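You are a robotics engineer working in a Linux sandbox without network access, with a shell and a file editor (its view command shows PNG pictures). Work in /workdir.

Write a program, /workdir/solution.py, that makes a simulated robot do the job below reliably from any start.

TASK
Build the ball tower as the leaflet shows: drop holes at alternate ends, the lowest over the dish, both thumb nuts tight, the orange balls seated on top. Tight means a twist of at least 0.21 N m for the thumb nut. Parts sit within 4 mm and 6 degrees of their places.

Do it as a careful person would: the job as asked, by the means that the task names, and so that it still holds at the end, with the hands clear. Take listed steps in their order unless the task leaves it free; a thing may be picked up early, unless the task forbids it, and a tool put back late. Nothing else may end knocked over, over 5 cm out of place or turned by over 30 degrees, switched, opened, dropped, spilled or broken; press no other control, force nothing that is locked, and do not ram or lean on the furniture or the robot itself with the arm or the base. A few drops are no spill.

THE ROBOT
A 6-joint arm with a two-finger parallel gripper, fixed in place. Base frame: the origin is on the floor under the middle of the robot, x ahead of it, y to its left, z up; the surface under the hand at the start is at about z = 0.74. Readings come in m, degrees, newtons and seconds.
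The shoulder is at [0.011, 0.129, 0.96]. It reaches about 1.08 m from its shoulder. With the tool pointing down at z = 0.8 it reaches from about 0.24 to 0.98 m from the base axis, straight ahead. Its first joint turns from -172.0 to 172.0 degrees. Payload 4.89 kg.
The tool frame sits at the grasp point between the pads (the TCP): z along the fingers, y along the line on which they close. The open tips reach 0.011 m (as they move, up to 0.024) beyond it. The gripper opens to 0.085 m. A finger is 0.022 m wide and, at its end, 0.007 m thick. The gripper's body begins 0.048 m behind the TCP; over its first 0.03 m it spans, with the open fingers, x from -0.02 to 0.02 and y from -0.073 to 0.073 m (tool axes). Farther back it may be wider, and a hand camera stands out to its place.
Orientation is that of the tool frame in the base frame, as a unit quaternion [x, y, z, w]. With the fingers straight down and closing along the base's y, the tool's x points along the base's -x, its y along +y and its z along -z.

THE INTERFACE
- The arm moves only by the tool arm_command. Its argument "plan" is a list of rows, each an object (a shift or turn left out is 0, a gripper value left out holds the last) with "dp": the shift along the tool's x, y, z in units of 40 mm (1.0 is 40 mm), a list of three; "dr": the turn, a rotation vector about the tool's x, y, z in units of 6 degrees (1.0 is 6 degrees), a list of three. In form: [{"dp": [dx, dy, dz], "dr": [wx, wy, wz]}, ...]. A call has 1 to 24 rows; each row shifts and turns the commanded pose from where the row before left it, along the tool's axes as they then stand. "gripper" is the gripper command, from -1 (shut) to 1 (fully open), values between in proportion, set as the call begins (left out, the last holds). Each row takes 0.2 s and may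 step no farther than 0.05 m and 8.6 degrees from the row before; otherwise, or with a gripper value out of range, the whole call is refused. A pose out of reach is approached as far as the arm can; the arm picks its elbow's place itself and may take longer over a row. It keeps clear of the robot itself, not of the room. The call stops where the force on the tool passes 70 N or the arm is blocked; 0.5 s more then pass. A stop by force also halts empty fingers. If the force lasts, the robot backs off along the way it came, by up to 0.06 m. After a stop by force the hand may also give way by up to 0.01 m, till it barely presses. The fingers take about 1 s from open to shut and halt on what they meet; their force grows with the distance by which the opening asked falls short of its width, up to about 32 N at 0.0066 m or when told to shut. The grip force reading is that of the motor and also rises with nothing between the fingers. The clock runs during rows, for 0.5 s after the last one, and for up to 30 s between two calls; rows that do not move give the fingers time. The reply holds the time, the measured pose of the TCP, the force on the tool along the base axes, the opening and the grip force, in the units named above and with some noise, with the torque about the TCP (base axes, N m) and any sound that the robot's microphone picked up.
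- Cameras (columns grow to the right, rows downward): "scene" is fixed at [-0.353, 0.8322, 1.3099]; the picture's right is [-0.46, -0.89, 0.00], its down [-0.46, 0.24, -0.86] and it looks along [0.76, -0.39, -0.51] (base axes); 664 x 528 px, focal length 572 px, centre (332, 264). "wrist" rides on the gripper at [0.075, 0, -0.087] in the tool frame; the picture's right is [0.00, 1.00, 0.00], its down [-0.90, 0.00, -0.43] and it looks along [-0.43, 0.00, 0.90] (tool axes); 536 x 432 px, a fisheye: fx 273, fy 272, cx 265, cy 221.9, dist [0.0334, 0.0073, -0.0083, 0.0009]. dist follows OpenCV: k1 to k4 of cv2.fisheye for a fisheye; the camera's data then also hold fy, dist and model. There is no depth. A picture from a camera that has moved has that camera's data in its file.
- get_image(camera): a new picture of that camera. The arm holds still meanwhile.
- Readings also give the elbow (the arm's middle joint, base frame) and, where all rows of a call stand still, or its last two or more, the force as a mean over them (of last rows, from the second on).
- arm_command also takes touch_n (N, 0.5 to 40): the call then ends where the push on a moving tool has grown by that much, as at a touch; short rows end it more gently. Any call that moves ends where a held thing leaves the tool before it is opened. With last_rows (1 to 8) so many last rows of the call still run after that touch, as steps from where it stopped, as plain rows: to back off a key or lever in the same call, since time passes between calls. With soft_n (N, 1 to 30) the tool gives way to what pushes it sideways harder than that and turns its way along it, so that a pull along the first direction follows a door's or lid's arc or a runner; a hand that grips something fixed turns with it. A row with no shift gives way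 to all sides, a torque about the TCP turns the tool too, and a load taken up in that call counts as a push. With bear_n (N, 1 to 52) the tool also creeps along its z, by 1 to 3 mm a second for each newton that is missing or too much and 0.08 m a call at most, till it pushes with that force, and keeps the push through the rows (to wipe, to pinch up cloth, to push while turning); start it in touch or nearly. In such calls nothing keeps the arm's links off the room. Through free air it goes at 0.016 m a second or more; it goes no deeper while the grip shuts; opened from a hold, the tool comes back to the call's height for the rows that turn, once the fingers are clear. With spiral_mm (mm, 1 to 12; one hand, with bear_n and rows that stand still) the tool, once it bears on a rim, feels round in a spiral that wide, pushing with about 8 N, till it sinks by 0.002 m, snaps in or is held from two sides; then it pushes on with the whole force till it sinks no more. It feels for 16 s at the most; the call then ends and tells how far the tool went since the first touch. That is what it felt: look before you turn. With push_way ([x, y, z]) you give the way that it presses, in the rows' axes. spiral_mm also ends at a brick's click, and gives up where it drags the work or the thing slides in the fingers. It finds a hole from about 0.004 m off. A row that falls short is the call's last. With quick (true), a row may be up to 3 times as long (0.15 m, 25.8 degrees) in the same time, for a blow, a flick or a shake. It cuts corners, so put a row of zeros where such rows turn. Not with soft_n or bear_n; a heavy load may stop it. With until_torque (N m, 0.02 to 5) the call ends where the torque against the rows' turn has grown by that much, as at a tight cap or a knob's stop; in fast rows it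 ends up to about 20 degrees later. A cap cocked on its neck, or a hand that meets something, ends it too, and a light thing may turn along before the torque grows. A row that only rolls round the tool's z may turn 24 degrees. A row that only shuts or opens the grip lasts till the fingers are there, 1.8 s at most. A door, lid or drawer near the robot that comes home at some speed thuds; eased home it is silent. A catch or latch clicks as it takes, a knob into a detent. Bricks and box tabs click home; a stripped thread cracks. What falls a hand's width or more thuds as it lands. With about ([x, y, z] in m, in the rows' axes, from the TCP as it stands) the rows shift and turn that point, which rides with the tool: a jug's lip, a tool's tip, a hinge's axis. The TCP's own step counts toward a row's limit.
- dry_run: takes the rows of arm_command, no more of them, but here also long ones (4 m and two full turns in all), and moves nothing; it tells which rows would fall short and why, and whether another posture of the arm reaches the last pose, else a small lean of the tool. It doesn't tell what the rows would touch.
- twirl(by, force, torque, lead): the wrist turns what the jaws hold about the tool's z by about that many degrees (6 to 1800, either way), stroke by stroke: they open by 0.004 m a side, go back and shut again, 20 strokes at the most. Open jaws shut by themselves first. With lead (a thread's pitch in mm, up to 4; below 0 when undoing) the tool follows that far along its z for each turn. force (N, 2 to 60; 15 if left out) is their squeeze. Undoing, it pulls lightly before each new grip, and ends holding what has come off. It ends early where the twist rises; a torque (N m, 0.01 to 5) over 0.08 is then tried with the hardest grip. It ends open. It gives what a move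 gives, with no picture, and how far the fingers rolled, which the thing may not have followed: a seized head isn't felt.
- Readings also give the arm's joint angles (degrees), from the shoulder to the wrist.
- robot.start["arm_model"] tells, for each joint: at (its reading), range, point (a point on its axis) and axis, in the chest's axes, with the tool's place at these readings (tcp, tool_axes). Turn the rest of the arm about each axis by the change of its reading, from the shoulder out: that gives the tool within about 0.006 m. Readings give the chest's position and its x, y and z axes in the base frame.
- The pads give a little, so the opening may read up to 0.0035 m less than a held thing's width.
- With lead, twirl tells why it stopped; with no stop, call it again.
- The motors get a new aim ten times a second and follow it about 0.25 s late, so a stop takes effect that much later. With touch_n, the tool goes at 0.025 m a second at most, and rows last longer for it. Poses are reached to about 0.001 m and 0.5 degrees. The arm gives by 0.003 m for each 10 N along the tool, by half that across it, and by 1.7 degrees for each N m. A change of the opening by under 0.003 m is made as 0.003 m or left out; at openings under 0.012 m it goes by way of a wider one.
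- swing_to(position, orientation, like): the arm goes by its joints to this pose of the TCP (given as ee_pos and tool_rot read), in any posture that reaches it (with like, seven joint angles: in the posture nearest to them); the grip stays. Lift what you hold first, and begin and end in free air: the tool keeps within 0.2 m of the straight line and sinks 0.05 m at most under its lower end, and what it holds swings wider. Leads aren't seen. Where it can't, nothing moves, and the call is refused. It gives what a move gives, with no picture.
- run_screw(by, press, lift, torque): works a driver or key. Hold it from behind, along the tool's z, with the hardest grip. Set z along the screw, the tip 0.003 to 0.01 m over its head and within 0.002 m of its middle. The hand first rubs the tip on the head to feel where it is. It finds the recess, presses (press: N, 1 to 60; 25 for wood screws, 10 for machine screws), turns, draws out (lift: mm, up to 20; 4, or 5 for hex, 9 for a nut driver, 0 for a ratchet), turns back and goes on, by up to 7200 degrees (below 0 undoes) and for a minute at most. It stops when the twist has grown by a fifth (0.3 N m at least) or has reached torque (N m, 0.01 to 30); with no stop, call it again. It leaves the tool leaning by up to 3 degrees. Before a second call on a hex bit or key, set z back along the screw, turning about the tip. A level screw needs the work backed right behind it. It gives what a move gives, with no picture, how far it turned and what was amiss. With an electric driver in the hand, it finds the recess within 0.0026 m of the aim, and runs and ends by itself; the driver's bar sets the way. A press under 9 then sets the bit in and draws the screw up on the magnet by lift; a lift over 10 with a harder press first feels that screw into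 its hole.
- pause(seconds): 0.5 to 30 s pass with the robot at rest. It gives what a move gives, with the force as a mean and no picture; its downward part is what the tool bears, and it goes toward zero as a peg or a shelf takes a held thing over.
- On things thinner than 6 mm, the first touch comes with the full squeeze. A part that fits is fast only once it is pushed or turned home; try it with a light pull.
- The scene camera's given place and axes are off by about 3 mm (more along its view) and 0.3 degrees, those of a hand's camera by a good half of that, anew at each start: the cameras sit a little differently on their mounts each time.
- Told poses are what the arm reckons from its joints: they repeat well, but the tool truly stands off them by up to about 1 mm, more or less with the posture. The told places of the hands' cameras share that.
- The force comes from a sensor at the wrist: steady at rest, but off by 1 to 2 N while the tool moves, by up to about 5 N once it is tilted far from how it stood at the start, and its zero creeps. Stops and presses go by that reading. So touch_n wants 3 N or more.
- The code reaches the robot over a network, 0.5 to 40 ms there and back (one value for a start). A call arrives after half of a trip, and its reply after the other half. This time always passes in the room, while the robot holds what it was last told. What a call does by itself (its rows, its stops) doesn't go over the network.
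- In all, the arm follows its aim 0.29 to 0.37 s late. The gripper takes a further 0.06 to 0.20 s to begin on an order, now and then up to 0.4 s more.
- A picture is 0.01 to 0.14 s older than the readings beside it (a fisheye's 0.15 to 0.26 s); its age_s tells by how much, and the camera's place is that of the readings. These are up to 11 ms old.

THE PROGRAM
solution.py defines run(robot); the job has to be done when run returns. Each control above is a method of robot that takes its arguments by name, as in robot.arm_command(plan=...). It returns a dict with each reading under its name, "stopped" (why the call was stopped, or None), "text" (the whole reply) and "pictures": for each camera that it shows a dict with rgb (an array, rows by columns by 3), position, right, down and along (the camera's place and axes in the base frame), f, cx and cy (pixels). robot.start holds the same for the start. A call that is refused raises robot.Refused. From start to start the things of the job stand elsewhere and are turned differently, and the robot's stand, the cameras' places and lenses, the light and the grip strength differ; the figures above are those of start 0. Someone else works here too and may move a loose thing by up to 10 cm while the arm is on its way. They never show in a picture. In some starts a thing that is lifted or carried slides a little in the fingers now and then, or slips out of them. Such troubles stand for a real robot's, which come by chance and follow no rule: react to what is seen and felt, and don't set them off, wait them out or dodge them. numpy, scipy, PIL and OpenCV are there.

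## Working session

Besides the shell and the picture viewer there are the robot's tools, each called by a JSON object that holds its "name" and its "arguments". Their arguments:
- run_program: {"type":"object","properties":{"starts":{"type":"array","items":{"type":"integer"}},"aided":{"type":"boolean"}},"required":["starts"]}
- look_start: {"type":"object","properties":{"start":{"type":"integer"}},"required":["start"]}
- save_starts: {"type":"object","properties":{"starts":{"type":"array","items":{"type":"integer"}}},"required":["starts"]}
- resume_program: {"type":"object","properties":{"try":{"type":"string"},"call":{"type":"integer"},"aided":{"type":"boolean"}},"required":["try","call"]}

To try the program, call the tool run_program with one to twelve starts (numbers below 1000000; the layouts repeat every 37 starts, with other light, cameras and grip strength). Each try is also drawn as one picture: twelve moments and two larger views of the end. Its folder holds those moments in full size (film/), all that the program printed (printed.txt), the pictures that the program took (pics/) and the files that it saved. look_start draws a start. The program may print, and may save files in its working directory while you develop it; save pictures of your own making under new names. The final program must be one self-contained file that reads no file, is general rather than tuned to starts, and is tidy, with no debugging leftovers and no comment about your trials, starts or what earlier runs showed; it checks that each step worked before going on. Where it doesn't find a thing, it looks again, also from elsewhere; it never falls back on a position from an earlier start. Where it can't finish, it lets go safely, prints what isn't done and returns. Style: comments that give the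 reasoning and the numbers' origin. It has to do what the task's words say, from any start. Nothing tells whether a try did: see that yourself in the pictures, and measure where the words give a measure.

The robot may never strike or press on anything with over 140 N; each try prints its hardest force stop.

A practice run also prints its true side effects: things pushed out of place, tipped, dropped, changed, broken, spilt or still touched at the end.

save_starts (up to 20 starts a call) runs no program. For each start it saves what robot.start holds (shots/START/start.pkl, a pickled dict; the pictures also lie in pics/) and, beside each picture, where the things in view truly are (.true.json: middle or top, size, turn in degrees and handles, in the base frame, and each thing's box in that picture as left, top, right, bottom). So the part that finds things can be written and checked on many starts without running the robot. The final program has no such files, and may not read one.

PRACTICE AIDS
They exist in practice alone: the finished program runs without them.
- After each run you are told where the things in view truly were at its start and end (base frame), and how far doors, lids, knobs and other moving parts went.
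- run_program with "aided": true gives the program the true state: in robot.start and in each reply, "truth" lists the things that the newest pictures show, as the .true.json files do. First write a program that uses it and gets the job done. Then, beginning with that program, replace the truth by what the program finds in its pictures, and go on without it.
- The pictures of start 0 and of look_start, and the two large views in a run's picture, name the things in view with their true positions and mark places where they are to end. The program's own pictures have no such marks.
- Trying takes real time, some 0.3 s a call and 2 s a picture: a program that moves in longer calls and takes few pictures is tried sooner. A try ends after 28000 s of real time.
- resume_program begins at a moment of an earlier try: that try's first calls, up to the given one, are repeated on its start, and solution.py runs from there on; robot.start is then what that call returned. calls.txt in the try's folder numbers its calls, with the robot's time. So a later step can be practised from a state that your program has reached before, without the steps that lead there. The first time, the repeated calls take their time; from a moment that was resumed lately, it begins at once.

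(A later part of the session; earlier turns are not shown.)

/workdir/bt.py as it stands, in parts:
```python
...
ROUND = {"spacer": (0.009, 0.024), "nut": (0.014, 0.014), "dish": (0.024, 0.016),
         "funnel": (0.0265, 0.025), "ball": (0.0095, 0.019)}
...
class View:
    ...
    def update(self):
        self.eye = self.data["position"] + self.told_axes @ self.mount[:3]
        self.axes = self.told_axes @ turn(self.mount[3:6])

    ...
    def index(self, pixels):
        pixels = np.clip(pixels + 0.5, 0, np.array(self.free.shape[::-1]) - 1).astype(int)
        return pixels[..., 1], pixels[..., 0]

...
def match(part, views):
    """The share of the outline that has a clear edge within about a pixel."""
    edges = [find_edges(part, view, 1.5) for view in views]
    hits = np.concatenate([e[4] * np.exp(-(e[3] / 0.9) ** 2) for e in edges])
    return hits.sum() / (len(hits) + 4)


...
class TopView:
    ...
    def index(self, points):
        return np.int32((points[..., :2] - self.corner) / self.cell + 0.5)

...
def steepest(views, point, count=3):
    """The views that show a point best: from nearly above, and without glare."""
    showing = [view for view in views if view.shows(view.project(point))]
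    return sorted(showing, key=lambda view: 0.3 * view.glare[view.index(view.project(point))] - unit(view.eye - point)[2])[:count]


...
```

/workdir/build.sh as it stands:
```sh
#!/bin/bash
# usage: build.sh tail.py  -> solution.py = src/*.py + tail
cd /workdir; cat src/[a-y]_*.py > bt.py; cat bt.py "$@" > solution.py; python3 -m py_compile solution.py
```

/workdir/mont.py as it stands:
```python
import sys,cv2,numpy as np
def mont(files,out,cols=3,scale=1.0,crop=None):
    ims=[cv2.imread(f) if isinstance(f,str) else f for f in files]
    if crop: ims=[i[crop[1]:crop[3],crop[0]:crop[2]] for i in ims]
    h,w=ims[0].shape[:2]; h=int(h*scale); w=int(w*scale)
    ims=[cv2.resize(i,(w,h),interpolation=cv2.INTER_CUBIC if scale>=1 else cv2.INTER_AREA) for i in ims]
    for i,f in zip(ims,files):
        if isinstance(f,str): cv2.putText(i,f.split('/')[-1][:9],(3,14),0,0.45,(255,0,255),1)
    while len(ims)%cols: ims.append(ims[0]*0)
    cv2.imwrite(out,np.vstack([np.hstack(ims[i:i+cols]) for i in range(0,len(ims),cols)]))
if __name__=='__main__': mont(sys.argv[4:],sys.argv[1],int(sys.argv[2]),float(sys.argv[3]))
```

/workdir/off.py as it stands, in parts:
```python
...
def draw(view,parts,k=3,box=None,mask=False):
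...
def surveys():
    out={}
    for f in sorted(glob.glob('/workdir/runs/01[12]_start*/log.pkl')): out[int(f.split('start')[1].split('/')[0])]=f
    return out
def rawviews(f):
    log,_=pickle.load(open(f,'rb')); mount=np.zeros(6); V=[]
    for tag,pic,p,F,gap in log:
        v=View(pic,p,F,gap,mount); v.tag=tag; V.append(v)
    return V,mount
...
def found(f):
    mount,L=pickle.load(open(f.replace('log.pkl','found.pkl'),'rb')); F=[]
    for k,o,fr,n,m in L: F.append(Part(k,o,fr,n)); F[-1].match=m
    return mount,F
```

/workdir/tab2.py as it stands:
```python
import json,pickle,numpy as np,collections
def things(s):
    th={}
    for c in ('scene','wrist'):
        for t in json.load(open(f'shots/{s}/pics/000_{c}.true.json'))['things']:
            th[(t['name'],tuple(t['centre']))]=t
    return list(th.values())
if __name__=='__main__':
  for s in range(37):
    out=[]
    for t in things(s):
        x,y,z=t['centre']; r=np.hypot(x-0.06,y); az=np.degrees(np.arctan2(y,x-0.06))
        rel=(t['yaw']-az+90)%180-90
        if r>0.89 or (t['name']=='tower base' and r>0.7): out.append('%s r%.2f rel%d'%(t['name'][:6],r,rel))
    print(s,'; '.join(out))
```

```bash
cd /workdir && cat src/c_vision.py
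```

```text
# --------------------------------------------------------------------------------------
# Pictures, outlines of the parts, and fitting the one to the other
# --------------------------------------------------------------------------------------

class View:
    """A wrist picture. mount is the shared correction of the camera's told place and axes."""

    def __init__(self, picture, tcp, frame, gap, mount):
        self.data, self.mount = picture, mount
        self.tcp, self.frame = tcp, frame
        self.told_axes = np.column_stack([picture["right"], picture["down"], picture["along"]])
        self.image = cv2.GaussianBlur(picture["rgb"].astype(np.float32), (0, 0), 0.6)
        self.update()
        self.free = self.unhidden(gap)
        # The share of each pixel's surroundings that is burnt out to white.
        self.glare = cv2.blur(np.float32(self.image.min(2) > 244), (25, 25))

    def update(self):
        self.eye = self.data["position"] + self.told_axes @ self.mount[:3]
        self.axes = self.told_axes @ turn(self.mount[3:6])

    def project(self, points):
        """Pixels of points, by OpenCV's fisheye model."""
        d = self.data
        local = (points - self.eye) @ self.axes
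        radius = np.hypot(local[..., 0], local[..., 1])
        angle = np.minimum(np.arctan2(radius, local[..., 2]), 1.4)
        scale = angle * np.polyval([*d["dist"][::-1], 1], angle ** 2) / np.maximum(radius, 1e-9)
        return local[..., :2] * scale[..., None] * [d["f"], d["fy"]] + [d["cx"], d["cy"]]

    def unhidden(self, gap):
        """Mask of the pixels that show the room, not the hand or the lens's dark corners."""
        mask = np.zeros(self.image.shape[:2], np.uint8)
        cv2.circle(mask, (int(self.data["cx"]), int(self.data["cy"])), int(1.08 * self.data["f"]), 1, -1)
        mask[:3], mask[-3:], mask[:, :3], mask[:, -3:] = 0, 0, 0, 0
        tip, half = tip_reach(gap), gap / 2
        # Boxes round a finger, the links behind it, and the palm: x reach, y from and to, z from and to.
        boxes = [(0.0115, half, half + 0.009, tip - 0.04, tip), (0.009, half, half + 0.017, tip - 0.04, tip - 0.012),
                 (0.02, half - 0.002, half + 0.046, tip - 0.06, tip - 0.038),
                 (0.02, half / 2 - 0.004, 0.073, -0.07, tip - 0.056), (0.021, 0, 0.04, -0.07, -0.05)]
        for (x, y0, y1, z0, z1), sign in itertools.product(boxes, (1, -1)):
            corners = np.array(list(itertools.product((-x, x), (sign * y0, sign * y1), (z0, z1))))
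            pixels = self.project(self.tcp + corners @ self.frame.T)
            cv2.fillConvexPoly(mask, cv2.convexHull(np.int32(pixels + 0.5)), 0)
        return cv2.erode(mask, np.ones((3, 3), np.uint8))

    def index(self, pixels):
        pixels = np.clip(pixels + 0.5, 0, np.array(self.free.shape[::-1]) - 1).astype(int)
        return pixels[..., 1], pixels[..., 0]

    def shows(self, pixels):
        return self.free[self.index(pixels)] > 0

    def colours(self, pixels):
        flat = np.float32(pixels).reshape(-1, pixels.shape[-2], 2)
        return cv2.remap(self.image, flat, None, cv2.INTER_LINEAR).reshape(*pixels.shape[:-1], 3)


# An outline is a table with a row for each sample: the point, the direction along the
# edge, and its style: any edge, one that is darker on its left, a dark line or a bright line.
EDGE, HOLE, PRINT, RIM = range(4)


def segment(a, b, count, style=EDGE):
    a, b = np.array(a, float), np.array(b, float)
    points = a + ((np.arange(count) + 0.5) / count)[:, None] * (b - a)
    return np.column_stack([points, np.tile(unit(b - a), (count, 1)), np.full(count, style)])


def arc(centre, radius, count, style=EDGE, middle=0.0, span=360.0):
    angles = middle + span * ((np.arange(count) + 0.5) / count - 0.5)
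    return np.column_stack([centre + radius * heading(angles), heading(angles + 90), np.full(count, style)])


def slab_outline(eye, size, thickness):
    """Top edges of a slab, and the bottom edges of those sides that the eye sees."""
    corners = np.array([(1, -1, 0), (1, 1, 0), (-1, 1, 0), (-1, -1, 0)]) / 2 * size + size[2] * UP
    rows = []
    for a, b in zip(corners, np.roll(corners, -1, 0)):
        top = segment(a, b, int(np.linalg.norm(b - a) / 0.007) + 3)
        sight = eye - top[:, :3]
        # The angle that the side fills. Under 0.009 (2.5 px) its two edges blur into one.
        width = thickness * (sight @ np.cross(top[0, 3:6], UP)) / np.sum(sight ** 2, 1)
        bottom = top[width > 0.009]
        bottom[:, 2] -= thickness
        rows += [top[(width < 0.001) | (width > 0.009)], bottom]
    return np.vstack(rows)


def tube_outline(eye, radius, height, bore, count=24, style=HOLE):
    """A tube that stands on the origin: its two sides, its rims, and the bore's mouth."""
    toward, off = bearing(eye), np.hypot(*eye[:2])
    near = np.degrees(np.arccos(min(1, radius / max(off, 1e-6))))
    rows = []
    for z, facing in ((height, eye[2] - height), (0, -eye[2])):
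        rise = facing / np.linalg.norm(eye - z * UP)
        if rise > 0.2:
            mouth = arc(z * UP, bore, count * 2 // 3, style)
            mouth[:, 3:6] *= 1 if z else -1
            rows += [arc(z * UP, radius, count), mouth]
        elif near > 30:
            rows.append(arc(z * UP, radius, count // 3, EDGE, toward, 1.5 * near))
    sides = int(height * off / np.linalg.norm(eye) / 0.003)
    if near > 30 and sides:
        rows += [segment(foot, foot + height * UP, sides) for foot in radius * heading(toward + np.array([near, -near]))]
    return np.vstack(rows)


def ball_outline(eye, radius=0.0095):
    sight = eye - radius * UP
    axis = unit(sight)
    side = unit(np.cross(axis, [0.3, 1, 0]))
    frame = np.column_stack([side, np.cross(axis, side), axis])
    sine = radius / np.linalg.norm(sight)
    rows = arc(radius * sine * UP, radius * np.sqrt(1 - sine ** 2), 24)
    return np.column_stack([rows[:, :3] @ frame.T + radius * UP, rows[:, 3:6] @ frame.T, rows[:, 6]])


def ramp_outline(eye):
    top = BOXES["ramp"][2]
    rows = [slab_outline(eye, BOXES["ramp"], top)]
    rows += [arc([x, 0, top], 0.0044, 12, HOLE) for x in (-ROD_X, ROD_X)]
    # The channel: square at its shallow end, round about the drop hole.
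    rows += [segment([-0.0845, 0.0105, top], [-0.0845, -0.0105, top], 6), arc([DROP_X, 0, top], 0.0105, 12, HOLE, 0, 170)]
    rows += [segment([-0.06, y, top], [DROP_X, y, top], 14) for y in (-0.0105, 0.0105)]
    return np.vstack(rows)


def bar_outline(eye):
    top = BOXES["bar"][2]
    holes = [(-ROD_X, 0.0043), (ROD_X, 0.0043), (FUNNEL_X, 0.014), (SEATS_X[0], 0.006), (SEATS_X[1], 0.006)]
    return np.vstack([slab_outline(eye, BOXES["bar"], BAR_PLATE)]
                     + [arc([x, 0, top], radius, int(8 + 1200 * radius), HOLE) for x, radius in holes])


def base_outline(eye):
    top = BOXES["base"][2]
    return np.vstack([slab_outline(eye, BOXES["base"], top), arc([DROP_X, 0, top], 0.0264, 40, PRINT)])


def leaflet_outline(eye):
    """The leaflet's edges; its foot lies along x and it leans back toward y."""
    width, length, foot = BOXES["leaflet"]
    right, up = np.array([width / 2, 0, 0]), length * turn([LEAFLET_SLOPE, 0, 0])[:, 1]
    corners = np.array([-right, right, right + up, -right + up]) + foot * UP
    return np.vstack([segment(a, b, 25) for a, b in zip(corners, np.roll(corners, -1, 0))])


def nut_outline(eye):
    """Only the upper face: the lower edge is rounded and stands on a collar."""
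    top = ROUND["nut"][1] * UP
    return np.vstack([arc(top, 0.0136, 32), arc(top, 0.0044, 20, HOLE)])


def rim_outline(eye, kind):
    """The white rim, 2.4 mm thick, of dish or funnel. From afar it is one line."""
    radius, height = ROUND[kind]
    if np.linalg.norm(eye) > 0.2:
        return arc(height * UP, radius - 0.0012, 40, RIM)
    return np.vstack([arc(height * UP, radius, 32), arc(height * UP, radius - 0.0024, 32)])


OUTLINES = {
    "base": base_outline,
    "ramp": ramp_outline,
    "bar": bar_outline,
    "board": lambda eye: slab_outline(eye, BOXES["board"], BOXES["board"][2]),
    "leaflet": leaflet_outline,
    "spacer": lambda eye: tube_outline(eye, 0.0088, 0.024, 0.0044),
    "nut": nut_outline,
    "dish": lambda eye: rim_outline(eye, "dish"),
    "funnel": lambda eye: np.vstack([rim_outline(eye, "funnel"), arc(0.009 * UP, 0.0105, 16, HOLE)]),
    "ball": ball_outline,
}


class Part:
    """A thing of the kit. Its origin is the middle of its underside; long parts lie along their x."""

    def __init__(self, kind, origin, frame=np.eye(3), name=None):
        self.kind, self.name = kind, name or kind
        self.origin, self.frame = np.array(origin, float), frame
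        self.match = 0.0

    def at(self, *local):
        return self.origin + np.array(local).squeeze() @ self.frame.T

    def moved(self, change, pivot=None):
        """A copy, shifted by change[:3] and turned by change[3:] (base axes) about a point."""
        pivot = self.centre if pivot is None else pivot
        spin = turn(change[3:])
        return Part(self.kind, pivot + change[:3] + spin @ (self.origin - pivot), spin @ self.frame, self.name)

    @property
    def yaw(self):
        return bearing(self.frame[:, 0])

    @property
    def height(self):
        return (BOXES.get(self.kind) or ROUND[self.kind])[-1]

    @property
    def centre(self):
        return self.at(0, 0, self.height / 2)

    @property
    def lying(self):
        return self.frame[2, 2] < 0.7

    def solid(self):
        if self.kind == "leaflet":
            # The face, and the stand behind it as a thick slab.
            frame, half = self.frame @ turn([LEAFLET_SLOPE, 0, 0]), np.array([*BOXES["leaflet"][:2], 0.15]) / 2
            return Solid(self.at(0, 0, self.height) + frame @ (half * [0, 1, -1]), frame, half)
        if self.kind in ROUND:
            return Solid(self.centre, self.frame, [0, 0, self.height / 2], ROUND[self.kind][0])
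        return Solid(self.centre, self.frame, np.array(BOXES[self.kind]) / 2)


def find_edges(part, view, reach):
    """Looks for the part's outline within reach pixels of where it should be.

    Gives, for the samples in view: their places on the part, the edge's normal in the
    picture, the pixel where the edge was found, its distance in pixels, and its clarity (0 to 1).
    """
    rows = OUTLINES[part.kind]((view.eye - part.origin) @ part.frame)
    pixels = view.project(part.at(rows[:, :3]))
    along = unit(view.project(part.at(rows[:, :3] + 1e-4 * rows[:, 3:6])) - pixels)
    normal = along[:, ::-1] * [-1, 1]
    seen = view.shows(pixels + 2 * normal) & view.shows(pixels - 2 * normal)
    seen &= np.minimum(*(view.image[view.index(pixels + side * normal)].min(1) for side in (-2, 2))) < 246
    rows, pixels, normal = rows[seen], pixels[seen], normal[seen]
    if not len(rows):
        return np.zeros((0, 3)), normal, pixels, np.zeros(0), np.zeros(0)
    steps = np.arange(-np.ceil(2 * reach) - 5, np.ceil(2 * reach) + 6) / 2
    probes = pixels[:, None] + steps[None, :, None] * normal[:, None]
    profile = view.colours(probes)
    slope = profile[:, 5:-3] - profile[:, 3:-5]
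    dip = (profile[:, 8:] + profile[:, :-8]).mean(2) / 2 - profile[:, 4:-4].mean(2)
    strength = np.choose(np.int32(rows[:, 6:]), [np.sqrt(np.mean(slope ** 2, 2)), slope.mean(2), dip, -dip])
    strength = np.maximum(strength, 0) * view.shows(probes[:, 4:-4])
    steps = steps[4:-4]
    peak = (strength[:, 1:-1] >= strength[:, :-2]) & (strength[:, 1:-1] >= strength[:, 2:])
    best = 1 + np.argmax(peak * np.sqrt(strength[:, 1:-1]) * np.exp(-(steps[1:-1] / reach) ** 2), 1)
    index = np.arange(len(rows))
    before, top, after = (strength[index, best + k] for k in (-1, 0, 1))
    offset = steps[best] + np.clip(0.25 * (before - after) / np.minimum(before - 2 * top + after, -1e-6), -0.25, 0.25)
    # Grain alone gives slopes of about 2 grey levels a pixel, a plain edge 8 and more.
    clarity = np.clip((top - 2) / 6, 0, 1) * peak[index, best - 1]
    return rows[:, :3], normal, pixels + offset[:, None] * normal, offset, clarity


def misses(part, view, edges):
    places, normal, found = edges[:3]
    return np.sum((view.project(part.at(places).reshape(-1, 3)) - found) * normal, 1)


def edge_weights(edges, reach):
    offset, clarity = edges[3:]
    return np.sqrt(clarity / (1 + (offset / (0.35 * reach)) ** 2))


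def match(part, views):
    """The share of the outline that has a clear edge within about a pixel."""
    edges = [find_edges(part, view, 1.5) for view in views]
    hits = np.concatenate([e[4] * np.exp(-(e[3] / 0.9) ** 2) for e in edges])
    return hits.sum() / (len(hits) + 4)


# Ways in which a part may differ from a guess: one row for each, scaled by how much is likely.
ON_TABLE = np.diag([0.02, 0.02, 0, 0, 0, 10.0])[[0, 1, 5]]


def fit(part, views, freedom=ON_TABLE, reaches=(6, 4, 2.5, 1.5, 1.5), pivot=None):
    """Moves a copy of the part till its outline lies on the edges in the pictures."""
    amount = np.zeros(len(freedom))
    for reach in reaches:
        trials = [part.moved((amount + 1e-3 * nudge) @ freedom, pivot) for nudge in np.eye(len(freedom) + 1, len(freedom), -1)]
        rows = []
        for view in views:
            edges = find_edges(trials[0], view, reach)
            rows.append(np.column_stack([misses(trial, view, edges) for trial in trials]) * edge_weights(edges, reach)[:, None])
        rows = np.vstack(rows)
        slopes = (rows[:, 1:] - rows[:, :1]) / 1e-3
        amount -= np.linalg.solve(slopes.T @ slopes + np.eye(len(amount)), slopes.T @ rows[:, 0] + amount)
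    result = part.moved(amount @ freedom, pivot)
    result.match = match(result, views)
    return result


def calibrate(sightings, mount):
    """Fits the camera's mount together with the parts; sightings pairs each part with its views.

    The part is first fitted in each view alone, so that the right edges are taken however far
    the views disagree.
    """
    parts, edges = [part for part, _ in sightings], []
    for part, seen_in in sightings:
        alone = [(fit(part, [view]), view) for view in seen_in]
        edges.append([(view, find_edges(own, view, 1.5)) for own, view in alone if own.match > 0.65])
    spread = np.array([0.002] * 3 + [0.2] * 3)  # how far the told mount is said to be off

    def residuals(i, part):
        return np.concatenate([[]] + [edge_weights(e, 1.5) * misses(part, view, e) for view, e in edges[i]])

    def with_mount(change):
        mount[:] += change * spread
        for view in {view for row in edges for view, _ in row}:
            view.update()
        return [residuals(i, part) for i, part in enumerate(parts)]

    for tolerance in (100, 2, 1, 0.7):
        now = with_mount(np.zeros(6))
        nudged = [with_mount(1e-2 * step) for step in np.diff(np.eye(7, 6, -1), axis=0)]
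        with_mount(-1e-2 * np.eye(6)[5])
        # Samples along one edge err alike, so they count for less against what was told.
        normal, right = 9 * np.eye(6 + 3 * len(parts)), np.zeros(6 + 3 * len(parts))
        right[:6] = 9 * mount / spread
        for i, part in enumerate(parts):
            slopes = np.column_stack([row[i] - now[i] for row in nudged]
                                     + [residuals(i, part.moved(1e-2 * way)) - now[i] for way in ON_TABLE]) / 1e-2
            weighted = slopes.T / (1 + (now[i] / tolerance) ** 2)
            index = np.r_[:6, 6 + 3 * i:9 + 3 * i]
            normal[np.ix_(index, index)] += weighted @ slopes
            right[index] += weighted @ now[i]
        change = -np.linalg.solve(normal, right)
        parts = [part.moved(change[6 + 3 * i:9 + 3 * i] @ ON_TABLE) for i, part in enumerate(parts)]
        with_mount(change[:6])
    return parts
```

```bash
cd /workdir && cat src/d_find.py
```

```text
# --------------------------------------------------------------------------------------
# Finding things in a set of pictures
# --------------------------------------------------------------------------------------

class TopView:
    """Pictures blended into a map of a level plane: its colours, and its edges' directions."""

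    def __init__(self, views, height, cell=0.0015):
        self.height, self.cell = height, cell
        # Each picture serves for a square about the place that it is aimed at.
        aims = np.array([view.eye + (view.eye[2] - height) * view.axes[:, 2] * [0.7, 0.7, 0] for view in views])
        spans = np.array([[min(0.36, 1.5 * (view.eye[2] - height))] for view in views])
        self.corner = np.min(aims - spans, 0)[:2]
        size = self.index(np.max(aims + spans, 0)) + 2
        self.colour, self.edges = np.zeros((*size, 3), np.float32), np.zeros(size, np.complex64)
        self.weight = np.full(size, 1e-9, np.float32)
        for view, first, last in zip(views, self.index(aims - spans), self.index(aims + spans)):
            window = np.s_[first[0]:last[0], first[1]:last[1]]
            points = self.place(np.moveaxis(np.mgrid[window], 0, -1))
            pixels = view.project(points)
            colour = view.colours(pixels)
            # Steep sights count most: they show the least of the things' sides.
            slant = np.sum((points - view.eye)[..., :2] ** 2, -1) / (view.eye[2] - height) ** 2
            weight = cv2.blur(cv2.erode(np.float32(view.shows(pixels)), np.ones((13, 13))), (9, 9))
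            weight *= np.exp(-slant / 0.15 - 4 * view.glare[view.index(pixels)])
            level = np.log(cv2.GaussianBlur(colour, (0, 0), 0.7) + 20)
            # Squaring the gradient makes an edge the same whichever side is the brighter.
            square = np.mean((np.gradient(level, axis=0) + 1j * np.gradient(level, axis=1)) ** 2, 2)
            steep = np.sqrt(np.abs(square)) + 1e-9
            self.edges[window] += weight * square / steep ** 2 * np.clip((steep - 0.012) / 0.035, 0, 1)
            self.colour[window] += weight[..., None] * colour
            self.weight[window] += weight
        self.edges /= self.weight
        self.colour /= self.weight[..., None]

    def index(self, points):
        return np.int32((points[..., :2] - self.corner) / self.cell + 0.5)

    def place(self, index):
        return np.insert(self.corner + index * self.cell, 2, self.height, axis=-1)

    def search(self, pieces, yaws, count):
        """The best places (point, yaw, score) for a shape whose pieces all have to lie on edges."""
        reach = max(np.hypot(rows[:, 0], rows[:, 1]).max() for rows in pieces)
        shrink = 3 if reach > 0.05 else 1
        field = ndimage.gaussian_filter(self.edges, 0.6 * shrink)[::shrink, ::shrink]
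        (height, width), cell = field.shape, self.cell * shrink
        margin = int(reach / cell) + 2
        real, imaginary = np.pad(field.real, margin), np.pad(field.imag, margin)
        best, best_yaw = np.zeros(field.shape, np.float32), np.zeros(field.shape)
        for yaw in yaws:
            score, spin = 1.0, turn([0, 0, yaw]).T
            for rows in pieces:
                total = np.zeros(field.shape, np.float32)
                for (i, j, _), (x, y, _) in zip(np.int32(rows[:, :3] @ spin / cell + margin + 0.5), rows[:, 3:6] @ spin):
                    window = np.s_[i:i + height, j:j + width]
                    total += cv2.addWeighted(real[window], y * y - x * x, imaginary[window], -2 * x * y, 0)
                score = score * np.maximum(total / len(rows), 0.02)
            best_yaw[score > best] = yaw
            best = np.maximum(best, score)
        best **= 1 / len(pieces)
        peaks = np.argwhere((best == ndimage.maximum_filter(best, 9)) & (best > 0.1))
        peaks = peaks[np.argsort(-best[tuple(peaks.T)])[:count]]
        return [(self.place(peak * shrink), best_yaw[tuple(peak)], best[tuple(peak)]) for peak in peaks]

    def table_colour(self):
        """Most of what is plain and right under the camera is table."""
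        return np.median(self.colour[(self.weight > 0.3 * self.weight.max()) & (np.abs(self.edges) < 0.05)], 0)


def box_pieces(size):
    x, y = size[0] / 2, size[1] / 2
    return [segment([-x, y, 0], [x, y, 0], 14), segment([-x, -y, 0], [x, -y, 0], 14),
            np.vstack([segment([end, -y, 0], [end, y, 0], 4) for end in (-x, x)])]


def ring_pieces(radius):
    return [arc(0 * UP, radius, 8, EDGE, middle, 120) for middle in (0, 120, 240)]


def steepest(views, point, count=3):
    """The views that show a point best: from nearly above, and without glare."""
    showing = [view for view in views if view.shows(view.project(point))]
    return sorted(showing, key=lambda view: 0.3 * view.glare[view.index(view.project(point))] - unit(view.eye - point)[2])[:count]


def tint(part, places, views, white):
    """Hue (degrees), saturation and brightness, against the table's, of places on a part."""
    colours = []
    for view in views:
        pixels = view.project(part.at(places))
        colours += list(view.colours(pixels[None])[0][view.shows(pixels)])
    colour = np.median(colours or [white], 0) / white
    return cv2.cvtColor(np.float32(colour)[None, None], cv2.COLOR_RGB2HSV)[0, 0]


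def spot(x, z, radius):
    return arc([x, 0, z], radius, 12)[:, :3]


def fit_streak(part, views):
    """Fits a lying spacer. It mirrors the grey table, so it shows only by the gleam along its back."""
    groups = [segment([x, 0, 0], [x + 0.008, 0, 0], 4) for x in (-0.012, -0.004, 0.004)]
    groups += [segment([-0.012, y, 0], [0.012, y, 0], 4) for y in (-0.009, 0.009)]
    groups += [segment([x, -0.003, 0], [x, 0.003, 0], 4) for x in (-0.015, 0.015)]
    groups += [arc(0 * UP, 0.023, 4, EDGE, middle, 60) for middle in range(0, 360, 60)]
    places = np.vstack(groups)
    centre, yaw = part.centre, bearing(part.frame[:, 2])
    for step, turn_step in ((0.002, 6), (0.0007, 2)):
        poses = np.array(list(itertools.product(range(-3, 4), repeat=3))) * [step, step, turn_step] + [*centre[:2], yaw]
        points = (np.insert(poses[:, :2], 2, centre[2] + 0.007, axis=1)[:, None]
                  + places[:, :1] * heading(poses[:, 2:]) + places[:, 1:2] * heading(poses[:, 2:] + 90))
        # In the blue channel the wooden tray, too, is darker than the gleam.
        level = np.log(np.stack([view.colours(view.project(points))[..., 2] for view in views]) + 10)
        level = level.reshape(len(views), len(poses), -1, 4).mean(-1)
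        contrast = level[..., :3].min(-1) - level[..., 3:].max(-1)
        best = np.argmax((contrast + 2 * (level[..., :3].mean(-1) - level[..., 3:7].mean(-1))).mean(0))
        centre[:2], yaw = poses[best, :2], poses[best, 2]
    result = lying_spacer(centre, yaw)
    result.match = np.mean(np.clip(contrast[:, best] / 0.25, -1, 1))
    return result


def lying_spacer(point, yaw):
    radius, length = ROUND["spacer"]
    return Part("spacer", [*point[:2], TABLE + radius] - length / 2 * heading(yaw), turn([0, 0, yaw]) @ turn([0, 90, 0]))


def refit(part, views):
    """The part as these views show it, if it lies within a few pixels of where it was thought to."""
    if part.lying:
        return fit_streak(part, views)
    return fit(part, views, reaches=(16, 12, 8, 6, 4, 2.5) if part.kind == "leaflet" else (8, 5, 3, 2, 1.5, 1.5))


def looks_right(part, views, white):
    """Whether the colours, too, are those of this kind. Names a ramp after its hue."""
    if part.kind == "ramp":
        hue, saturation, _ = tint(part, spot(0.093, part.height, 0.006), views, white)
        part.name = min(RAMPS, key=lambda name: abs(wrap(hue - RAMPS[name])))
        return saturation > 0.12
    if part.kind == "ball":
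        hue, saturation, _ = tint(part, spot(0, part.height / 2, 0.004), views, white)
        return 10 < hue < 42 and saturation > 0.15 + tint(part, spot(0, 0, 0.016), views, white)[1]
    if part.kind == "leaflet":
        face = spot(0, 0, 0.1) @ turn([LEAFLET_SLOPE, 0, 0]).T + 0.12 * turn([LEAFLET_SLOPE, 0, 0])[:, 1]
        return part.match > 0.7 and tint(part, face, views, white)[2] > 1
    if part.lying:
        return tint(part, segment(0 * UP, part.height * UP, 12)[:, :3], views, white)[1] < 0.25
    if part.kind in ("spacer", "nut"):
        bore, face = (tint(part, spot(0, part.height, radius), views, white) for radius in (0.001, 0.0068))
        return bore[2] < 0.75 * face[2] and (part.kind == "nut" or face[1] < 0.25)
    if part.kind in ("base", "board", "bar"):
        hue, saturation, _ = tint(part, segment([-0.09, 0.012, part.height], [0.09, 0.012, part.height], 12)[:, :3], views, white)
        return 10 < hue < 70 and saturation > 0.08
    if part.kind in ("dish", "funnel"):
        return tint(part, spot(0, part.height, 0.02), views, white)[1] < 0.25
    return True


def guesses(kind, low, high, count):
    """Rough poses for a kind, from the top views at the low things' level and at the high ones'."""
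    def on_table(point, yaw):
        return Part(kind, [*point[:2], TABLE], turn([0, 0, yaw]))

    if kind == "leaflet":
        foot = [segment([x, 0, 0], [x + 0.14, 0, 0], 8) for x in (-0.21, -0.07, 0.07)]
        return [[on_table(point, yaw + 180 * (heading(yaw + 90) @ point < 0))]
                for point, yaw, _ in low.search(foot, np.arange(0, 180, 2), 16)]
    if kind == "lying spacer":
        return [[lying_spacer(point, yaw)] for point, yaw, _ in low.search(box_pieces((0.023, 0.009)), np.arange(0, 180, 15), 120)]
    top = high if (BOXES.get(kind) or ROUND[kind])[-1] > 0.02 else low
    if kind in BOXES:
        return [[on_table(point, yaw), on_table(point, yaw + 180)]
                for point, yaw, _ in top.search(box_pieces(BOXES[kind]), np.arange(0, 180, 3), count + 6)]
    pieces = ring_pieces(ROUND[kind][0]) + (ring_pieces(0.0044) if kind in ("spacer", "nut") else [])
    return [[on_table(point, 0)] for point, _, _ in top.search(pieces, [0], 2 * count + 14)]


def find(wanted, views, known, agreeing=3):
    """Finds up to so many things of each kind, apart from the known ones, best first.

    A find has to match in that many views at once, which rules out the leaflet's drawings.
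    """
    low, high = TopView(views, TABLE + 0.012), TopView(views, TABLE + 0.025)
    white, found = low.table_colour(), []

    def taken(part):
        """Only the parts' tray has things on it."""
        return any(other.solid().distance(part.centre) < 0.004 for other in known + found if other.kind != "board")

    def set_down(part):
        for board in known + found:
            if board.kind == "board" and part.kind in ROUND and not part.lying:
                if board.solid().distance(part.origin + 0.001 * UP) < 0:
                    # A ball lies in one of the tray's holes.
                    part.origin[2] = TABLE + board.height - 0.0022 * (part.kind == "ball")
        return part

    for kind in sorted(wanted, key=["leaflet", "base", "board", "ramp", "bar", "funnel", "dish", "nut", "ball", "spacer"].index):
        missing = wanted[kind]
        for shape in [kind] + ["lying spacer"] * (kind == "spacer"):
            fitted = []
            for options in guesses(shape, low, high, missing) if missing else []:
                seen_in = steepest(views, options[0].centre, 6 if kind == "leaflet" else agreeing)
                if seen_in and not taken(options[0]):
                    part = max((refit(set_down(option), seen_in) for option in options), key=lambda p: p.match)
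                    if part.match > 0.45 and looks_right(part, seen_in, white):
                        fitted.append(part)
            for part in sorted(fitted, key=lambda p: -p.match):
                if missing and not taken(part):
                    found.append(part)
                    missing -= 1
    return found
```

```bash
cd /workdir && cat src/e_bench.py src/f_work.py; cat off.py; cat /tmp/all.py; cat t/survey2.py
```

```text
# --------------------------------------------------------------------------------------
# What lies where, and how the hand can get at it
# --------------------------------------------------------------------------------------

class Bench:
    """The base with what is built on it, the loose things, and a map of the other clutter."""

    def __init__(self, kin):
        self.kin, self.base, self.things = kin, None, []
        self.stack = BOXES["base"][2]       # height of what is built so far
        self.map = self.room_map = None

    def note_clutter(self, views):
        """Whatever is not plain grey table and not a known thing counts as clutter."""
        self.map = top = TopView(views, TABLE + 0.008, 0.002)
        _, saturation, value = cv2.split(cv2.cvtColor(top.colour / top.table_colour(), cv2.COLOR_RGB2HSV))
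        blocked = ndimage.binary_opening((np.abs(top.edges) > 0.7) | (saturation > 0.14) | (value > 1.5) | (value < 0.3))
        cells = np.argwhere(blocked)
        for part in [self.base] + self.things:
            blocked[tuple(cells[part.solid().distance(top.place(cells)) < 0.014].T)] = False
        self.room_map = ndimage.distance_transform_edt(np.pad(~blocked[1:-1, 1:-1], 1)) * top.cell

    def room(self, points):
        """Distance over the table from these points to the nearest clutter."""
        index = np.clip(self.map.index(points), 0, np.array(self.room_map.shape) - 1)
        return self.room_map[index[..., 0], index[..., 1]]

    def tower(self):
        base, rod_half = self.base, (ROD_TOP - TABLE) / 2
        solids = [Solid(base.at(x, 0, rod_half), base.frame, [0, 0, rod_half], ROD_RADIUS) for x in (-ROD_X, ROD_X)]
        return solids + [base.solid(), Solid(base.at(0, 0, self.stack / 2), base.frame, [0.12, 0.018, self.stack / 2])]

    def solids(self, but=None):
        return [part.solid() for part in self.things if part is not but] + (self.tower() if self.base else [])

    def trouble(self, points, frames, gap, rise, solids):
        """For each hand pose, how tight it is to come down to it by rise: 0 is roomy, inf impossible."""
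        balls = hand_balls(gap)
        cost = np.zeros(len(points))
        for height in np.linspace(0, rise, 4):
            alive = np.flatnonzero(np.isfinite(cost))
            q = self.kin.joints(points[alive] + height * UP, frames[alive])
            reached = ~np.isnan(q[:, 0])
            cost[alive[~reached]] = np.inf
            alive, q = alive[reached], q[reached]
            hand, arm = clearance(self.kin, q, balls, solids)
            tight = 4 * np.maximum(0, 1 - hand / 0.008) ** 2 + 4 * np.maximum(0, 1 - arm / 0.025) ** 2
            # Stay off the last joint's stops and the stretched elbow, to leave room for corrections.
            tight += np.abs(q[:, 5]) / 400 + np.maximum(0, np.abs(q[:, 5]) - 150) / 15 + np.maximum(0, 22 - q[:, 2]) / 7
            cost[alive] = np.where((hand > 0.001) & (arm > 0.003), np.maximum(cost[alive], tight), np.inf)
        # The clutter is up to about 30 mm high.
        centres = points[:, None] + np.einsum("nij,mj->nmi", frames, balls[:, :3])
        gaps = np.maximum(self.room(centres), centres[..., 2] - TABLE - 0.03) - balls[:, 3]
        return cost + np.clip(1 - gaps.min(1) / 0.008, 0, 2)


class Grip:
    """A way to hold a part: the hand's pose, its opening on the way down, and the width held."""

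    def __init__(self, part, spot, frame, width, bite, opening, cost=0.0):
        self.frame, self.width, self.opening, self.cost = frame, width, opening, cost
        # The finger tips' lowest corner, open or shut, stays bite above what the part stands on.
        corners = np.array([(x, y * (gap / 2 + 0.007), tip_reach(gap))
                            for x in (-0.011, 0.011) for y in (-1, 1) for gap in (width, opening)])
        self.point = spot - (tip_reach(width) - 0.005) * frame[:, 2]
        self.point[2] = (TABLE if part.lying else part.origin[2]) + bite - np.min(corners @ frame[2])

    def holding(self, part):
        """The part in the tool's frame."""
        return Part(part.kind, (part.origin - self.point) @ self.frame, self.frame.T @ part.frame, part.name)


# How far above a part's underside the finger tips stay. On a spacer that clears the tray's
# pegs; on nut, funnel and ball it clears the top bar once they are seated.
BITE = {"spacer": 0.012, "nut": 0.004, "dish": 0.003, "funnel": 0.013, "ball": 0.0045, "ramp": 0.002, "bar": 0.012}


def firm_grips(part):
    """Grips with the pads flat on the part's sides, so that it stays just as it lay."""
    if part.lying:
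        return []
    leans = [0] if part.kind == "nut" else [0, 6, -6, 12, -12, 18, -18, 24, -24, 32, -32, 40, -40]
    if part.kind in ROUND:
        width = 2 * ROUND[part.kind][0]
        ways = [(azimuth, 0.0) for azimuth in range(0, 360, 15)]
    else:
        width = BOXES[part.kind][1]
        ways = [(part.yaw + flip, offset) for flip in (0, 180) for offset in (-0.02, -0.035, -0.05, 0, 0.02, 0.035)]
    return [Grip(part, part.origin + offset * heading(azimuth), hand_frame(azimuth, lean), width, BITE[part.kind],
                 width + play, abs(lean) / 12 + abs(offset) / 0.03 + (play < 0.01))
            for azimuth, offset in ways for lean in leans for play in (0.016, 0.007)]


def loose_grips(part):
    """Grips that are only good for moving a part to where a firm one can be had."""
    if part.lying:
        # Leaning by about half a right angle one way, the hand stands it up by leaning the other way.
        axis = bearing(part.frame[:, 2])
        return [Grip(part, part.centre + np.sign(lean) * 0.002 * heading(azimuth), hand_frame(azimuth, lean), 0.018, 0.0015, 0.034,
                     abs(abs(lean + 7) - 45) / 10)
                for azimuth in (axis, axis + 180) for lean in (-65, -58, -52, -45, -38, 25, 32, 38, 45)]
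    if part.kind in ROUND:
        width = 2 * ROUND[part.kind][0]
        return [Grip(part, part.origin, hand_frame(azimuth, lean), width, BITE[part.kind], width + 0.014, abs(lean) / 12)
                for azimuth in range(0, 360, 15) for lean in range(-48, 49, 8)]
    width, grips = BOXES[part.kind][1], []
    for flip, lean, side, x in itertools.product((0, 180), range(-45, 46, 15), range(-36, 37, 4), (0, 0.03, -0.03, 0.06, -0.06, 0.09, -0.09)):
        frame, cost = hand_frame(part.yaw + flip, lean, side), abs(lean) / 20 + abs(side) / 6 + abs(x) / 0.04
        grip = Grip(part, part.at(x, 0, 0), frame, width, BITE[part.kind] * (side == 0) + 0.0015 * (side != 0), width + 0.01, cost)
        # Tipped sideways, the upper finger has to come down beside the part, too.
        upper_tip = grip.point[2] + tip_reach(width) * frame[2, 2] + abs(frame[2, 1]) * width / 2 - 0.006 * abs(frame[2, 0])
        if upper_tip < part.origin[2] + part.height - 0.005:
            grips.append(grip)
        elif part.kind == "ramp" and 0 <= x <= 0.06 and abs(lean) <= 15:
            # Else it goes into the channel, and the two take the wall on the hand's side.
            wall = -np.sign(frame[:, 2] @ part.frame[:, 1]) * 0.0138
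            grips.append(Grip(part, part.at(x, wall, 0), frame, 0.0065, 0.0015, 0.017, cost + 1))
    return grips


def hand_poses(held, targets):
    """Where the hand has to be for the held part to be at each target."""
    frames = np.array([target.frame @ held.frame.T for target in targets])
    return np.array([target.origin for target in targets]) - frames @ held.origin, frames


def turned_ways(target):
    """A round part is as well placed however it is turned about its axis."""
    if target.kind not in ROUND:
        return [target]
    return [Part(target.kind, target.origin, turn([0, 0, yaw]), target.name) for yaw in range(0, 360, 15)]


# --------------------------------------------------------------------------------------
# Looking, travelling, picking up and putting down
# --------------------------------------------------------------------------------------

class Worker:
    """The arm, its camera and what is known of the bench."""

    def __init__(self, robot):
        self.robot, self.arm = robot, Arm(robot)
        self.kin, self.bench = self.arm.kin, Bench(self.arm.kin)
        self.mount = np.zeros(6)
        self.held = None                    # the part in the fingers, in the tool's frame

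    def look(self):
        picture = self.robot.get_image(camera="wrist")["pictures"]["wrist"]
        return View(picture, self.arm.p, self.arm.frame, self.arm.gap, self.mount)

    def bulk(self, gap):
        """Balls that cover the hand and what it holds."""
        balls = list(hand_balls(gap))
        if self.held and self.held.kind in ROUND:
            radius, height = ROUND[self.held.kind]
            balls.append([*self.held.centre, np.hypot(radius, height / 2)])
        elif self.held:
            balls += [[*self.held.at(x, 0, self.held.height / 2), 0.021] for x in np.linspace(-0.108, 0.108, 11)]
        return np.array(balls)

    def travel(self, point, frame, gap=None, still=3):
        """To a pose by a clear way. False if there is none."""
        arm, goal = self.arm, self.kin.joints(point, frame)[0]
        if np.isnan(goal[0]):
            return False
        stops = route(self.kin, arm.q, goal, self.bulk(max(gap or 0, arm.gap)), self.bench.solids())
        if stops is None:
            return False
        for q in stops:
            if q is goal or np.abs(q - goal).max() > 1 and np.abs(q - arm.q).max() > 1:
                if not arm.through(joint_line(arm.q, q), still=still * (q is goal), gap=gap):
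                    raise Failed("the arm was stopped on its way: " + arm.stopped)
        return True

    def sweep(self, rings):
        """Pictures from above, on arcs round the robot that face where the scene camera is aimed."""
        scene = self.robot.start["pictures"]["scene"]
        middle = self.kin.polar(scene["position"] + scene["along"] * (0.85 - scene["position"][2]) / scene["along"][2])[1]
        views = []
        for radius, azimuths in rings:
            for azimuth in middle + np.array(azimuths):
                if self.travel(self.kin.at(radius, azimuth, TRAVEL), hand_frame(azimuth + 180), gap=0.085):
                    views.append(self.look())
        return views

    def views_of_base(self, turns):
        base, views = self.bench.base, []
        for azimuth in sorted(base.yaw + np.array(turns), key=lambda a: wrap(a - 180 - self.kin.polar(base.origin)[1])):
            if self.travel(base.origin + 0.285 * UP - 0.02 * heading(azimuth), hand_frame(azimuth), gap=0.085):
                views.append(self.look())
        return views

    def survey(self):
        """Finds the kit, and on the way how the camera really sits on the hand."""
        bench = self.bench
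        self.arm.line([*self.arm.p[:2], TRAVEL])
        views = self.sweep([(0.55, range(-48, 43, 18)), (0.8, range(39, -40, -13))])
        # Till the mount is known, two views do not agree, so each thing is fitted in one.
        large = find({"leaflet": 2, "base": 1, "board": 1, "ramp": 4, "bar": 1}, views, [], agreeing=1)
        bench.base = next(part for part in large if part.kind == "base")
        bench.things = [part for part in large if part is not bench.base]
        rolled = self.views_of_base((0, 90, 180, 270))
        calibrate([(part, steepest(views, part.centre, 4) + steepest(rolled, part.centre, 4))
                   for part in large if part.kind != "leaflet"], self.mount)
        views += rolled
        found = find({**KIT, "leaflet": 2, "board": 1}, views, [])
        bench.base = fit(next(part for part in found if part.kind == "base"), rolled, reaches=(2.5, 1.5, 1.5))
        bench.things = [part for part in found if part.kind != "base"]
        bench.note_clutter(views)
        return views
import pickle,glob
from bt import *
from tab2 import things
from mont import mont
np.set_printoptions(precision=2,suppress=True,linewidth=200)
KIND={'tow':'base','cat':'dish','met':'spacer','red':'ramp','yel':'ramp','gre':'ramp','blu':'ramp','top':'bar','ora':'ball'}
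def truth_parts(s):
    out=[]
    for t in things(s%37):
        k=KIND[t['name'][:3]]; c=np.array(t['centre'])
        if t['tilt']>45: continue
        z=TABLE if t['foot_top_z'][0]<0.743 else t['foot_top_z'][0]
        out.append(Part(k,[c[0],c[1],z],turn([0,0,t['yaw']]),t['name'].split()[0] if k=='ramp' else k))
    return out
def loadviews(s,run='008'):
    log,t=pickle.load(open(f'runs/{run}_start{s}/log.pkl','rb')); mount=np.zeros(6); V=[]
    for tag,pic,p,F,gap in log:
        v=View(pic,p,F,gap,mount); v.tag=tag; V.append(v)
    return V,mount,t
def draw(view,parts,k=3,box=None,mask=False):
    im=view.data['rgb'][:,:,::-1].copy()
    if mask: im[view.free==0]=im[view.free==0]//2+np.array([90,0,60],np.uint8)
    im=cv2.resize(im,None,fx=k,fy=k,interpolation=cv2.INTER_CUBIC)
    for p in parts:
        rows=OUTLINES[p.kind]((view.eye-p.origin)@p.frame)
        for u in view.project(p.at(rows[:,:3])): cv2.circle(im,tuple(np.int32((u+.5)*k*8-4)),8,(255,255,0),-1,cv2.LINE_AA,3)
    if box is not None:
        c=(view.project(np.array(box[0]))+.5)*k; im=cv2.getRectSubPix(im,(box[1],box[2]),(float(c[0]),float(c[1])))
    return im
def near_views(part,V,maxang=40):
    out=[]
    for v in V:
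        d=v.eye-part.origin
        if np.degrees(np.arctan2(np.hypot(*d[:2]),d[2]))<maxang and v.shows(v.project(part.origin)): out.append(v)
    return out
def calviews(s,tags='sb'):
    V,mount,_=loadviews(s); mount[:]=pickle.load(open('/tmp/mounts.pkl','rb'))[s]
    for v in V: v.update()
    return [v for v in V if v.tag in tags]
def fitdims(make,x0,items,scale,reaches=(4,2.5,2,1.5,1.5,1.5,1.5)):
    """make(x)-> outline fn; items: (part, views); parts refit on the table"""
    x=np.array(x0,float); parts=[Part('tmp',p.origin,p.frame) for p,_ in items]; n=len(x)
    for reach in reaches:
        N=np.eye(n+3*len(parts))*.3; R=np.zeros(len(N)); ms=[]
        for i,(p,(_,W)) in enumerate(zip(parts,items)):
            idx=np.r_[:n,n+3*i:n+3*i+3]
            for v in W:
                def px(xx,pp):
                    return v.project(pp.at(make(xx)((v.eye-p.origin)@p.frame)[:,:3]))
                OUTLINES['tmp']=make(x); rows=make(x)((v.eye-p.origin)@p.frame)
                e=find_edges(p,v,reach)
                if not len(e[0]): continue
                sel=[np.argmin(np.linalg.norm(rows[:,:3]-q,axis=1)) for q in e[0]]
                p0=px(x,p); cols=[px(x+1e-3*scale*d,p) for d in np.eye(n)]+[px(x,p.moved(1e-3*w)) for w in ON_TABLE]
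                if any(c.shape!=p0.shape for c in cols): continue
                w=edge_weights(e,reach); J=np.column_stack([np.sum((c-p0)[sel]*e[1],1)/1e-3 for c in cols])*w[:,None]; r=np.sum((p0[sel]-e[2])*e[1],1)*w
                N[np.ix_(idx,idx)]+=J.T@J; R[idx]+=J.T@r
        d=-np.linalg.solve(N,R); x+=d[:n]*scale; parts=[p.moved(d[n+3*i:n+3*i+3]@ON_TABLE) for i,p in enumerate(parts)]
    OUTLINES['tmp']=make(x)
    return x,parts,np.array([match(p,W) for p,(_,W) in zip(parts,items)])
def surveys():
    out={}
    for f in sorted(glob.glob('/workdir/runs/01[12]_start*/log.pkl')): out[int(f.split('start')[1].split('/')[0])]=f
    return out
def rawviews(f):
    log,_=pickle.load(open(f,'rb')); mount=np.zeros(6); V=[]
    for tag,pic,p,F,gap in log:
        v=View(pic,p,F,gap,mount); v.tag=tag; V.append(v)
    return V,mount
def report(s,F):
    T=things(s%37)
    def ok(p):
        t=min(T,key=lambda t:np.hypot(*(p.centre-t['centre'])[:2])); d=np.hypot(*(p.centre-t['centre'])[:2])
        if d>.005: return '?' if p.kind not in('board','leaflet','funnel','nut') else ''
        if p.kind in BOXES and abs(wrap(p.yaw-t['yaw']))>3 or p.kind=='ramp' and p.name not in t['name'] or p.kind in ROUND and abs(p.centre[2]-t['centre'][2])>.002: return '!'
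        return ''
    return ' '.join('%s%s%s%d'%(p.name[:3],'L'*int(p.lying),ok(p),100*p.match) for p in F)
def found(f):
    mount,L=pickle.load(open(f.replace('log.pkl','found.pkl'),'rb')); F=[]
    for k,o,fr,n,m in L: F.append(Part(k,o,fr,n)); F[-1].match=m
    return mount,F
import sys; sys.path.insert(0,'/workdir')
from off import *
from multiprocessing import Pool
def one(a):
    s,f=a; V,mount=rawviews(f); views=[v for v in V if v.tag=='s']; rolled=[v for v in V if v.tag=='b']
    large=find({"leaflet": 2, "base": 1, "board": 1, "ramp": 4, "bar": 1}, views, [], agreeing=1)
    calibrate([(part, steepest(views, part.centre, 4) + steepest(rolled, part.centre, 4)) for part in large if part.kind != "leaflet"], mount)
    F=find({**KIT,'leaflet':2,'board':1},views+rolled,[])
    pickle.dump((mount,[(p.kind,p.origin,p.frame,p.name,p.match) for p in F]),open(f.replace('log.pkl','found.pkl'),'wb'))
    return '%d %d %d '%(s,len(large),len([p for p in F if p.kind in KIT]))+report(s,F).replace(" spa"," s")+" "+str(mount[:3]*1000)+str(mount[3:])
S=surveys(); S.update({s:f'/workdir/runs/008_start{s}/log.pkl' for s in (0,5,8,9,12,13,16,30)})
if sys.argv[1:]: S={int(s):S[int(s)] for s in sys.argv[1:]}
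cv2.setNumThreads(1)
for r in Pool(2).map(one,S.items()): print(r)

def run(robot):
    import pickle,time
    w=Worker(robot); log=[]; look=w.look
    def lk():
        v=look(); log.append(('s' if len(log)<13 else 'b',v.data,w.arm.p,w.arm.frame,w.arm.gap)); pickle.dump((log,None),open('log.pkl','wb')); return v
    w.look=lk
    w.survey(); b=w.bench
    pickle.dump((w.mount,[(p.kind,p.origin,p.frame,p.name,p.match) for p in [b.base]+b.things]),open('found.pkl','wb'))
    print(len(log),len(b.things),min(p.match for p in b.things).round(2))
```

```bash
cd /workdir && ./build.sh t/survey2.py && export OMP_NUM_THREADS=1 && time python3 /tmp/all.py
```

```text
38 7 20 lea92 bas91 boa93 yel93 blu90 red90 gre66 bar88 fun72 dis82 nut88 nut87 bal?70 bal70 s91 s90 s87 s86 s86 s71 s68 s66 [3.04 1.68 1.45][ 0.06 -0.15 -0.06]
39 8 20 lea93 bas89 boa94 red93 yel93 blu90 gre86 bar94 fun74 dis81 nut90 nut88 bal?90 bal67 s88 s87 s87 s86 s83 s75 s72 s69 [ 1.4  -1.2  -1.81][ 0.09 -0.01  0.06]
40 8 20 lea77 bas86 boa92 yel93 red88 blu86 gre85 bar84 fun72 dis84 nut84 nut81 bal?87 bal86 s90 s88 s87 s83 s83 s83 s81 s81 [-0.05  1.37 -1.73][ 0.06  0.04 -0.02]
41 8 20 lea89 bas90 boa93 red91 yel91 blu88 gre88 bar91 fun83 dis85 nut88 nut88 bal?90 bal89 s90 s89 s88 s88 s86 s86 s85 s68 [ 2.5   0.46 -3.11][ 0.01 -0.    0.12]
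43 8 20 lea91 bas90 boa91 yel89 blu82 gre81 red79 bar81 fun74 dis73 nut87 nut86 bal?74 bal63 s83 s82 s81 s81 s80 s78 s78 s77 [ 2.07  0.96 -3.39][-0.26 -0.1   0.16]
44 8 20 lea91 lea87 bas91 boa88 red91 blu90 gre89 yel84 bar81 fun72 dis82 nut86 nut83 bal87 bal?86 s79 s78 s78 s76 s75 s74 s73 sL100 [-0.16 -0.26  1.74][-0.09  0.   -0.03]
47 7 19 lea80 bas80 blu92 red88 yel84 gre78 bar87 fun85 dis68 nut85 nut83 bal82 bal?81 s76 s67 s67 s66 s62 s61 s!47 [ 0.86  1.34 -3.82][-0.08 -0.09  0.07]
48 8 20 lea91 bas89 boa94 yel84 red82 blu82 gre79 bar76 fun66 dis78 nut85 nut83 bal80 bal?63 s80 s77 s76 s75 s74 s74 s71 sL68 [ 1.09  1.97 -2.42][ 0.01 -0.06 -0.06]
52 9 20 lea88 lea86 bas88 boa91 red89 yel89 blu86 gre78 bar76 fun74 dis83 nut86 nut82 bal?80 bal74 s87 s82 s82 s81 s81 s80 s75 s71 [ 0.07 -0.8  -0.83][0.04 0.02 0.07]
57 8 20 lea93 bas91 boa91 red90 blu89 yel87 gre82 bar87 fun73 dis68 nut85 nut81 bal?80 bal62 s85 s82 s79 s78 s78 s69 s68 s64 [ 0.65  1.71 -0.79][-0.15  0.01  0.  ]
58 6 20 bas91 boa94 yel92 blu92 red91 gre56 bar92 fun75 dis80 nut88 nut88 bal73 bal?67 s89 s88 s87 s83 s74 s73 s72 s65 [ 0.86  1.77 -3.3 ][-0.13 -0.02 -0.05]
59 7 19 lea78 bas89 blu90 yel90 red89 gre83 bar89 fun53 dis60 nut84 nut72 bal79 bal?68 s88 s82 s72 s72 s69 s66 s!48 [ 1.01  1.79 -1.39][-0.13  0.09  0.07]
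60 8 20 lea94 bas92 boa94 blu92 yel91 red90 gre83 bar83 fun69 dis81 nut88 nut87 bal?88 bal87 s89 s88 s85 s84 s84 s70 s68 s65 [-0.38  2.1  -4.4 ][-0.    0.1   0.04]
61 8 20 lea91 bas90 boa93 yel93 red92 blu90 gre79 bar93 fun70 dis82 nut88 nut87 bal?89 bal73 s92 s90 s90 s90 s89 s89 s88 s71 [ 1.92  1.06 -1.46][-0.11  0.09 -0.11]
0 8 20 lea92 bas86 boa91 red88 yel85 blu83 gre74 bar77 fun73 dis84 nut86 nut83 bal?76 bal67 s83 s81 s81 s81 s81 s80 s66 sL88 [-0.89 -0.27  3.47][-0.09  0.11 -0.15]
5 7 20 lea93 lea81 bas91 boa90 red93 yel91 blu91 gre81 bar89 fun71 dis83 nut91 nut88 bal?91 bal89 s91 s88 s87 s86 s85 s85 s82 sL66 [ 0.46  0.77 -0.63][-0.09  0.03  0.01]
8 8 20 lea82 bas90 boa93 blu88 yel86 red84 gre81 bar82 fun82 dis84 nut86 nut80 bal?89 bal77 s87 s86 s86 s84 s81 s81 s78 sL93 [ 1.15 -0.21  0.36][ 0.1   0.1  -0.14]
9 5 20 lea92 bas89 boa93 yel93 blu92 red83 gre58 bar94 fun70 dis78 nut87 nut76 bal?69 bal67 s91 s90 s89 s73 s73 s72 s63 sL92 [ 2.6  -0.63 -2.77][-0.01 -0.02 -0.07]
12 8 20 lea90 lea80 bas90 boa91 yel92 blu92 red91 gre87 bar91 fun81 dis81 nut91 nut89 bal74 bal?73 s87 s73 s72 s68 s67 s67 s59 s47 [ 0.71 -0.87 -3.21][0.08 0.14 0.13]
13 7 20 lea80 bas90 boa93 yel93 blu88 gre87 red82 bar93 fun70 dis64 nut85 nut65 bal91 bal?88 s91 s89 s86 s71 s70 s66 s65 s64 [0.47 3.12 3.81][-0.2   0.02 -0.12]
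16 7 20 lea94 bas91 boa94 red93 yel93 blu86 gre82 bar91 fun59 dis83 nut92 nut89 bal?71 bal69 s88 s87 s87 s87 s86 s86 s76 sL96 [ 1.78 -1.44 -4.9 ][-0.03  0.1  -0.1 ]
30 8 20 lea78 lea77 bas91 boa92 red94 blu93 gre87 yel67 bar89 fun66 dis52 nut65 nut51 bal?91 bal60 s85 s85 s84 s64 s60 s55 s54 s47 [-0.97  0.59 -4.13][ 0.03 -0.02 -0.21]
real	1m53.557s
user	3m10.970s
sys	0m3.412s
```

```bash
cd /workdir && cat > /tmp/v1.py <<'E'
import sys; sys.path.insert(0,'/workdir')
from off import *
s=int(sys.argv[1]); thr=float(sys.argv[2])
S=surveys(); S.update({s:f'/workdir/runs/008_start{s}/log.pkl' for s in (0,5,8,9,12,13,16,30)})
V,mount=rawviews(S[s]); m,F=found(S[s]); mount[:]=m
V=[v for v in V if v.tag in 'sb']
for v in V: v.update()
ims=[]
for p in F:
    if p.match<thr and p.kind in ROUND:
        for v in steepest(V,p.centre,3):
            im=draw(v,[p],k=5,box=(p.centre,220,220),mask=True)
            cv2.putText(im,'%s %d %s%d m%.2f'%(p.kind[:3],p.match*100,v.tag,V.index(v),match(p,[v])),(2,14),0,.45,(0,255,255),1); ims.append(im)
mont(ims[:24],'v/a.png',6,1)
E
python3 /tmp/v1.py 12 0.7
```

```text
(no output)
```

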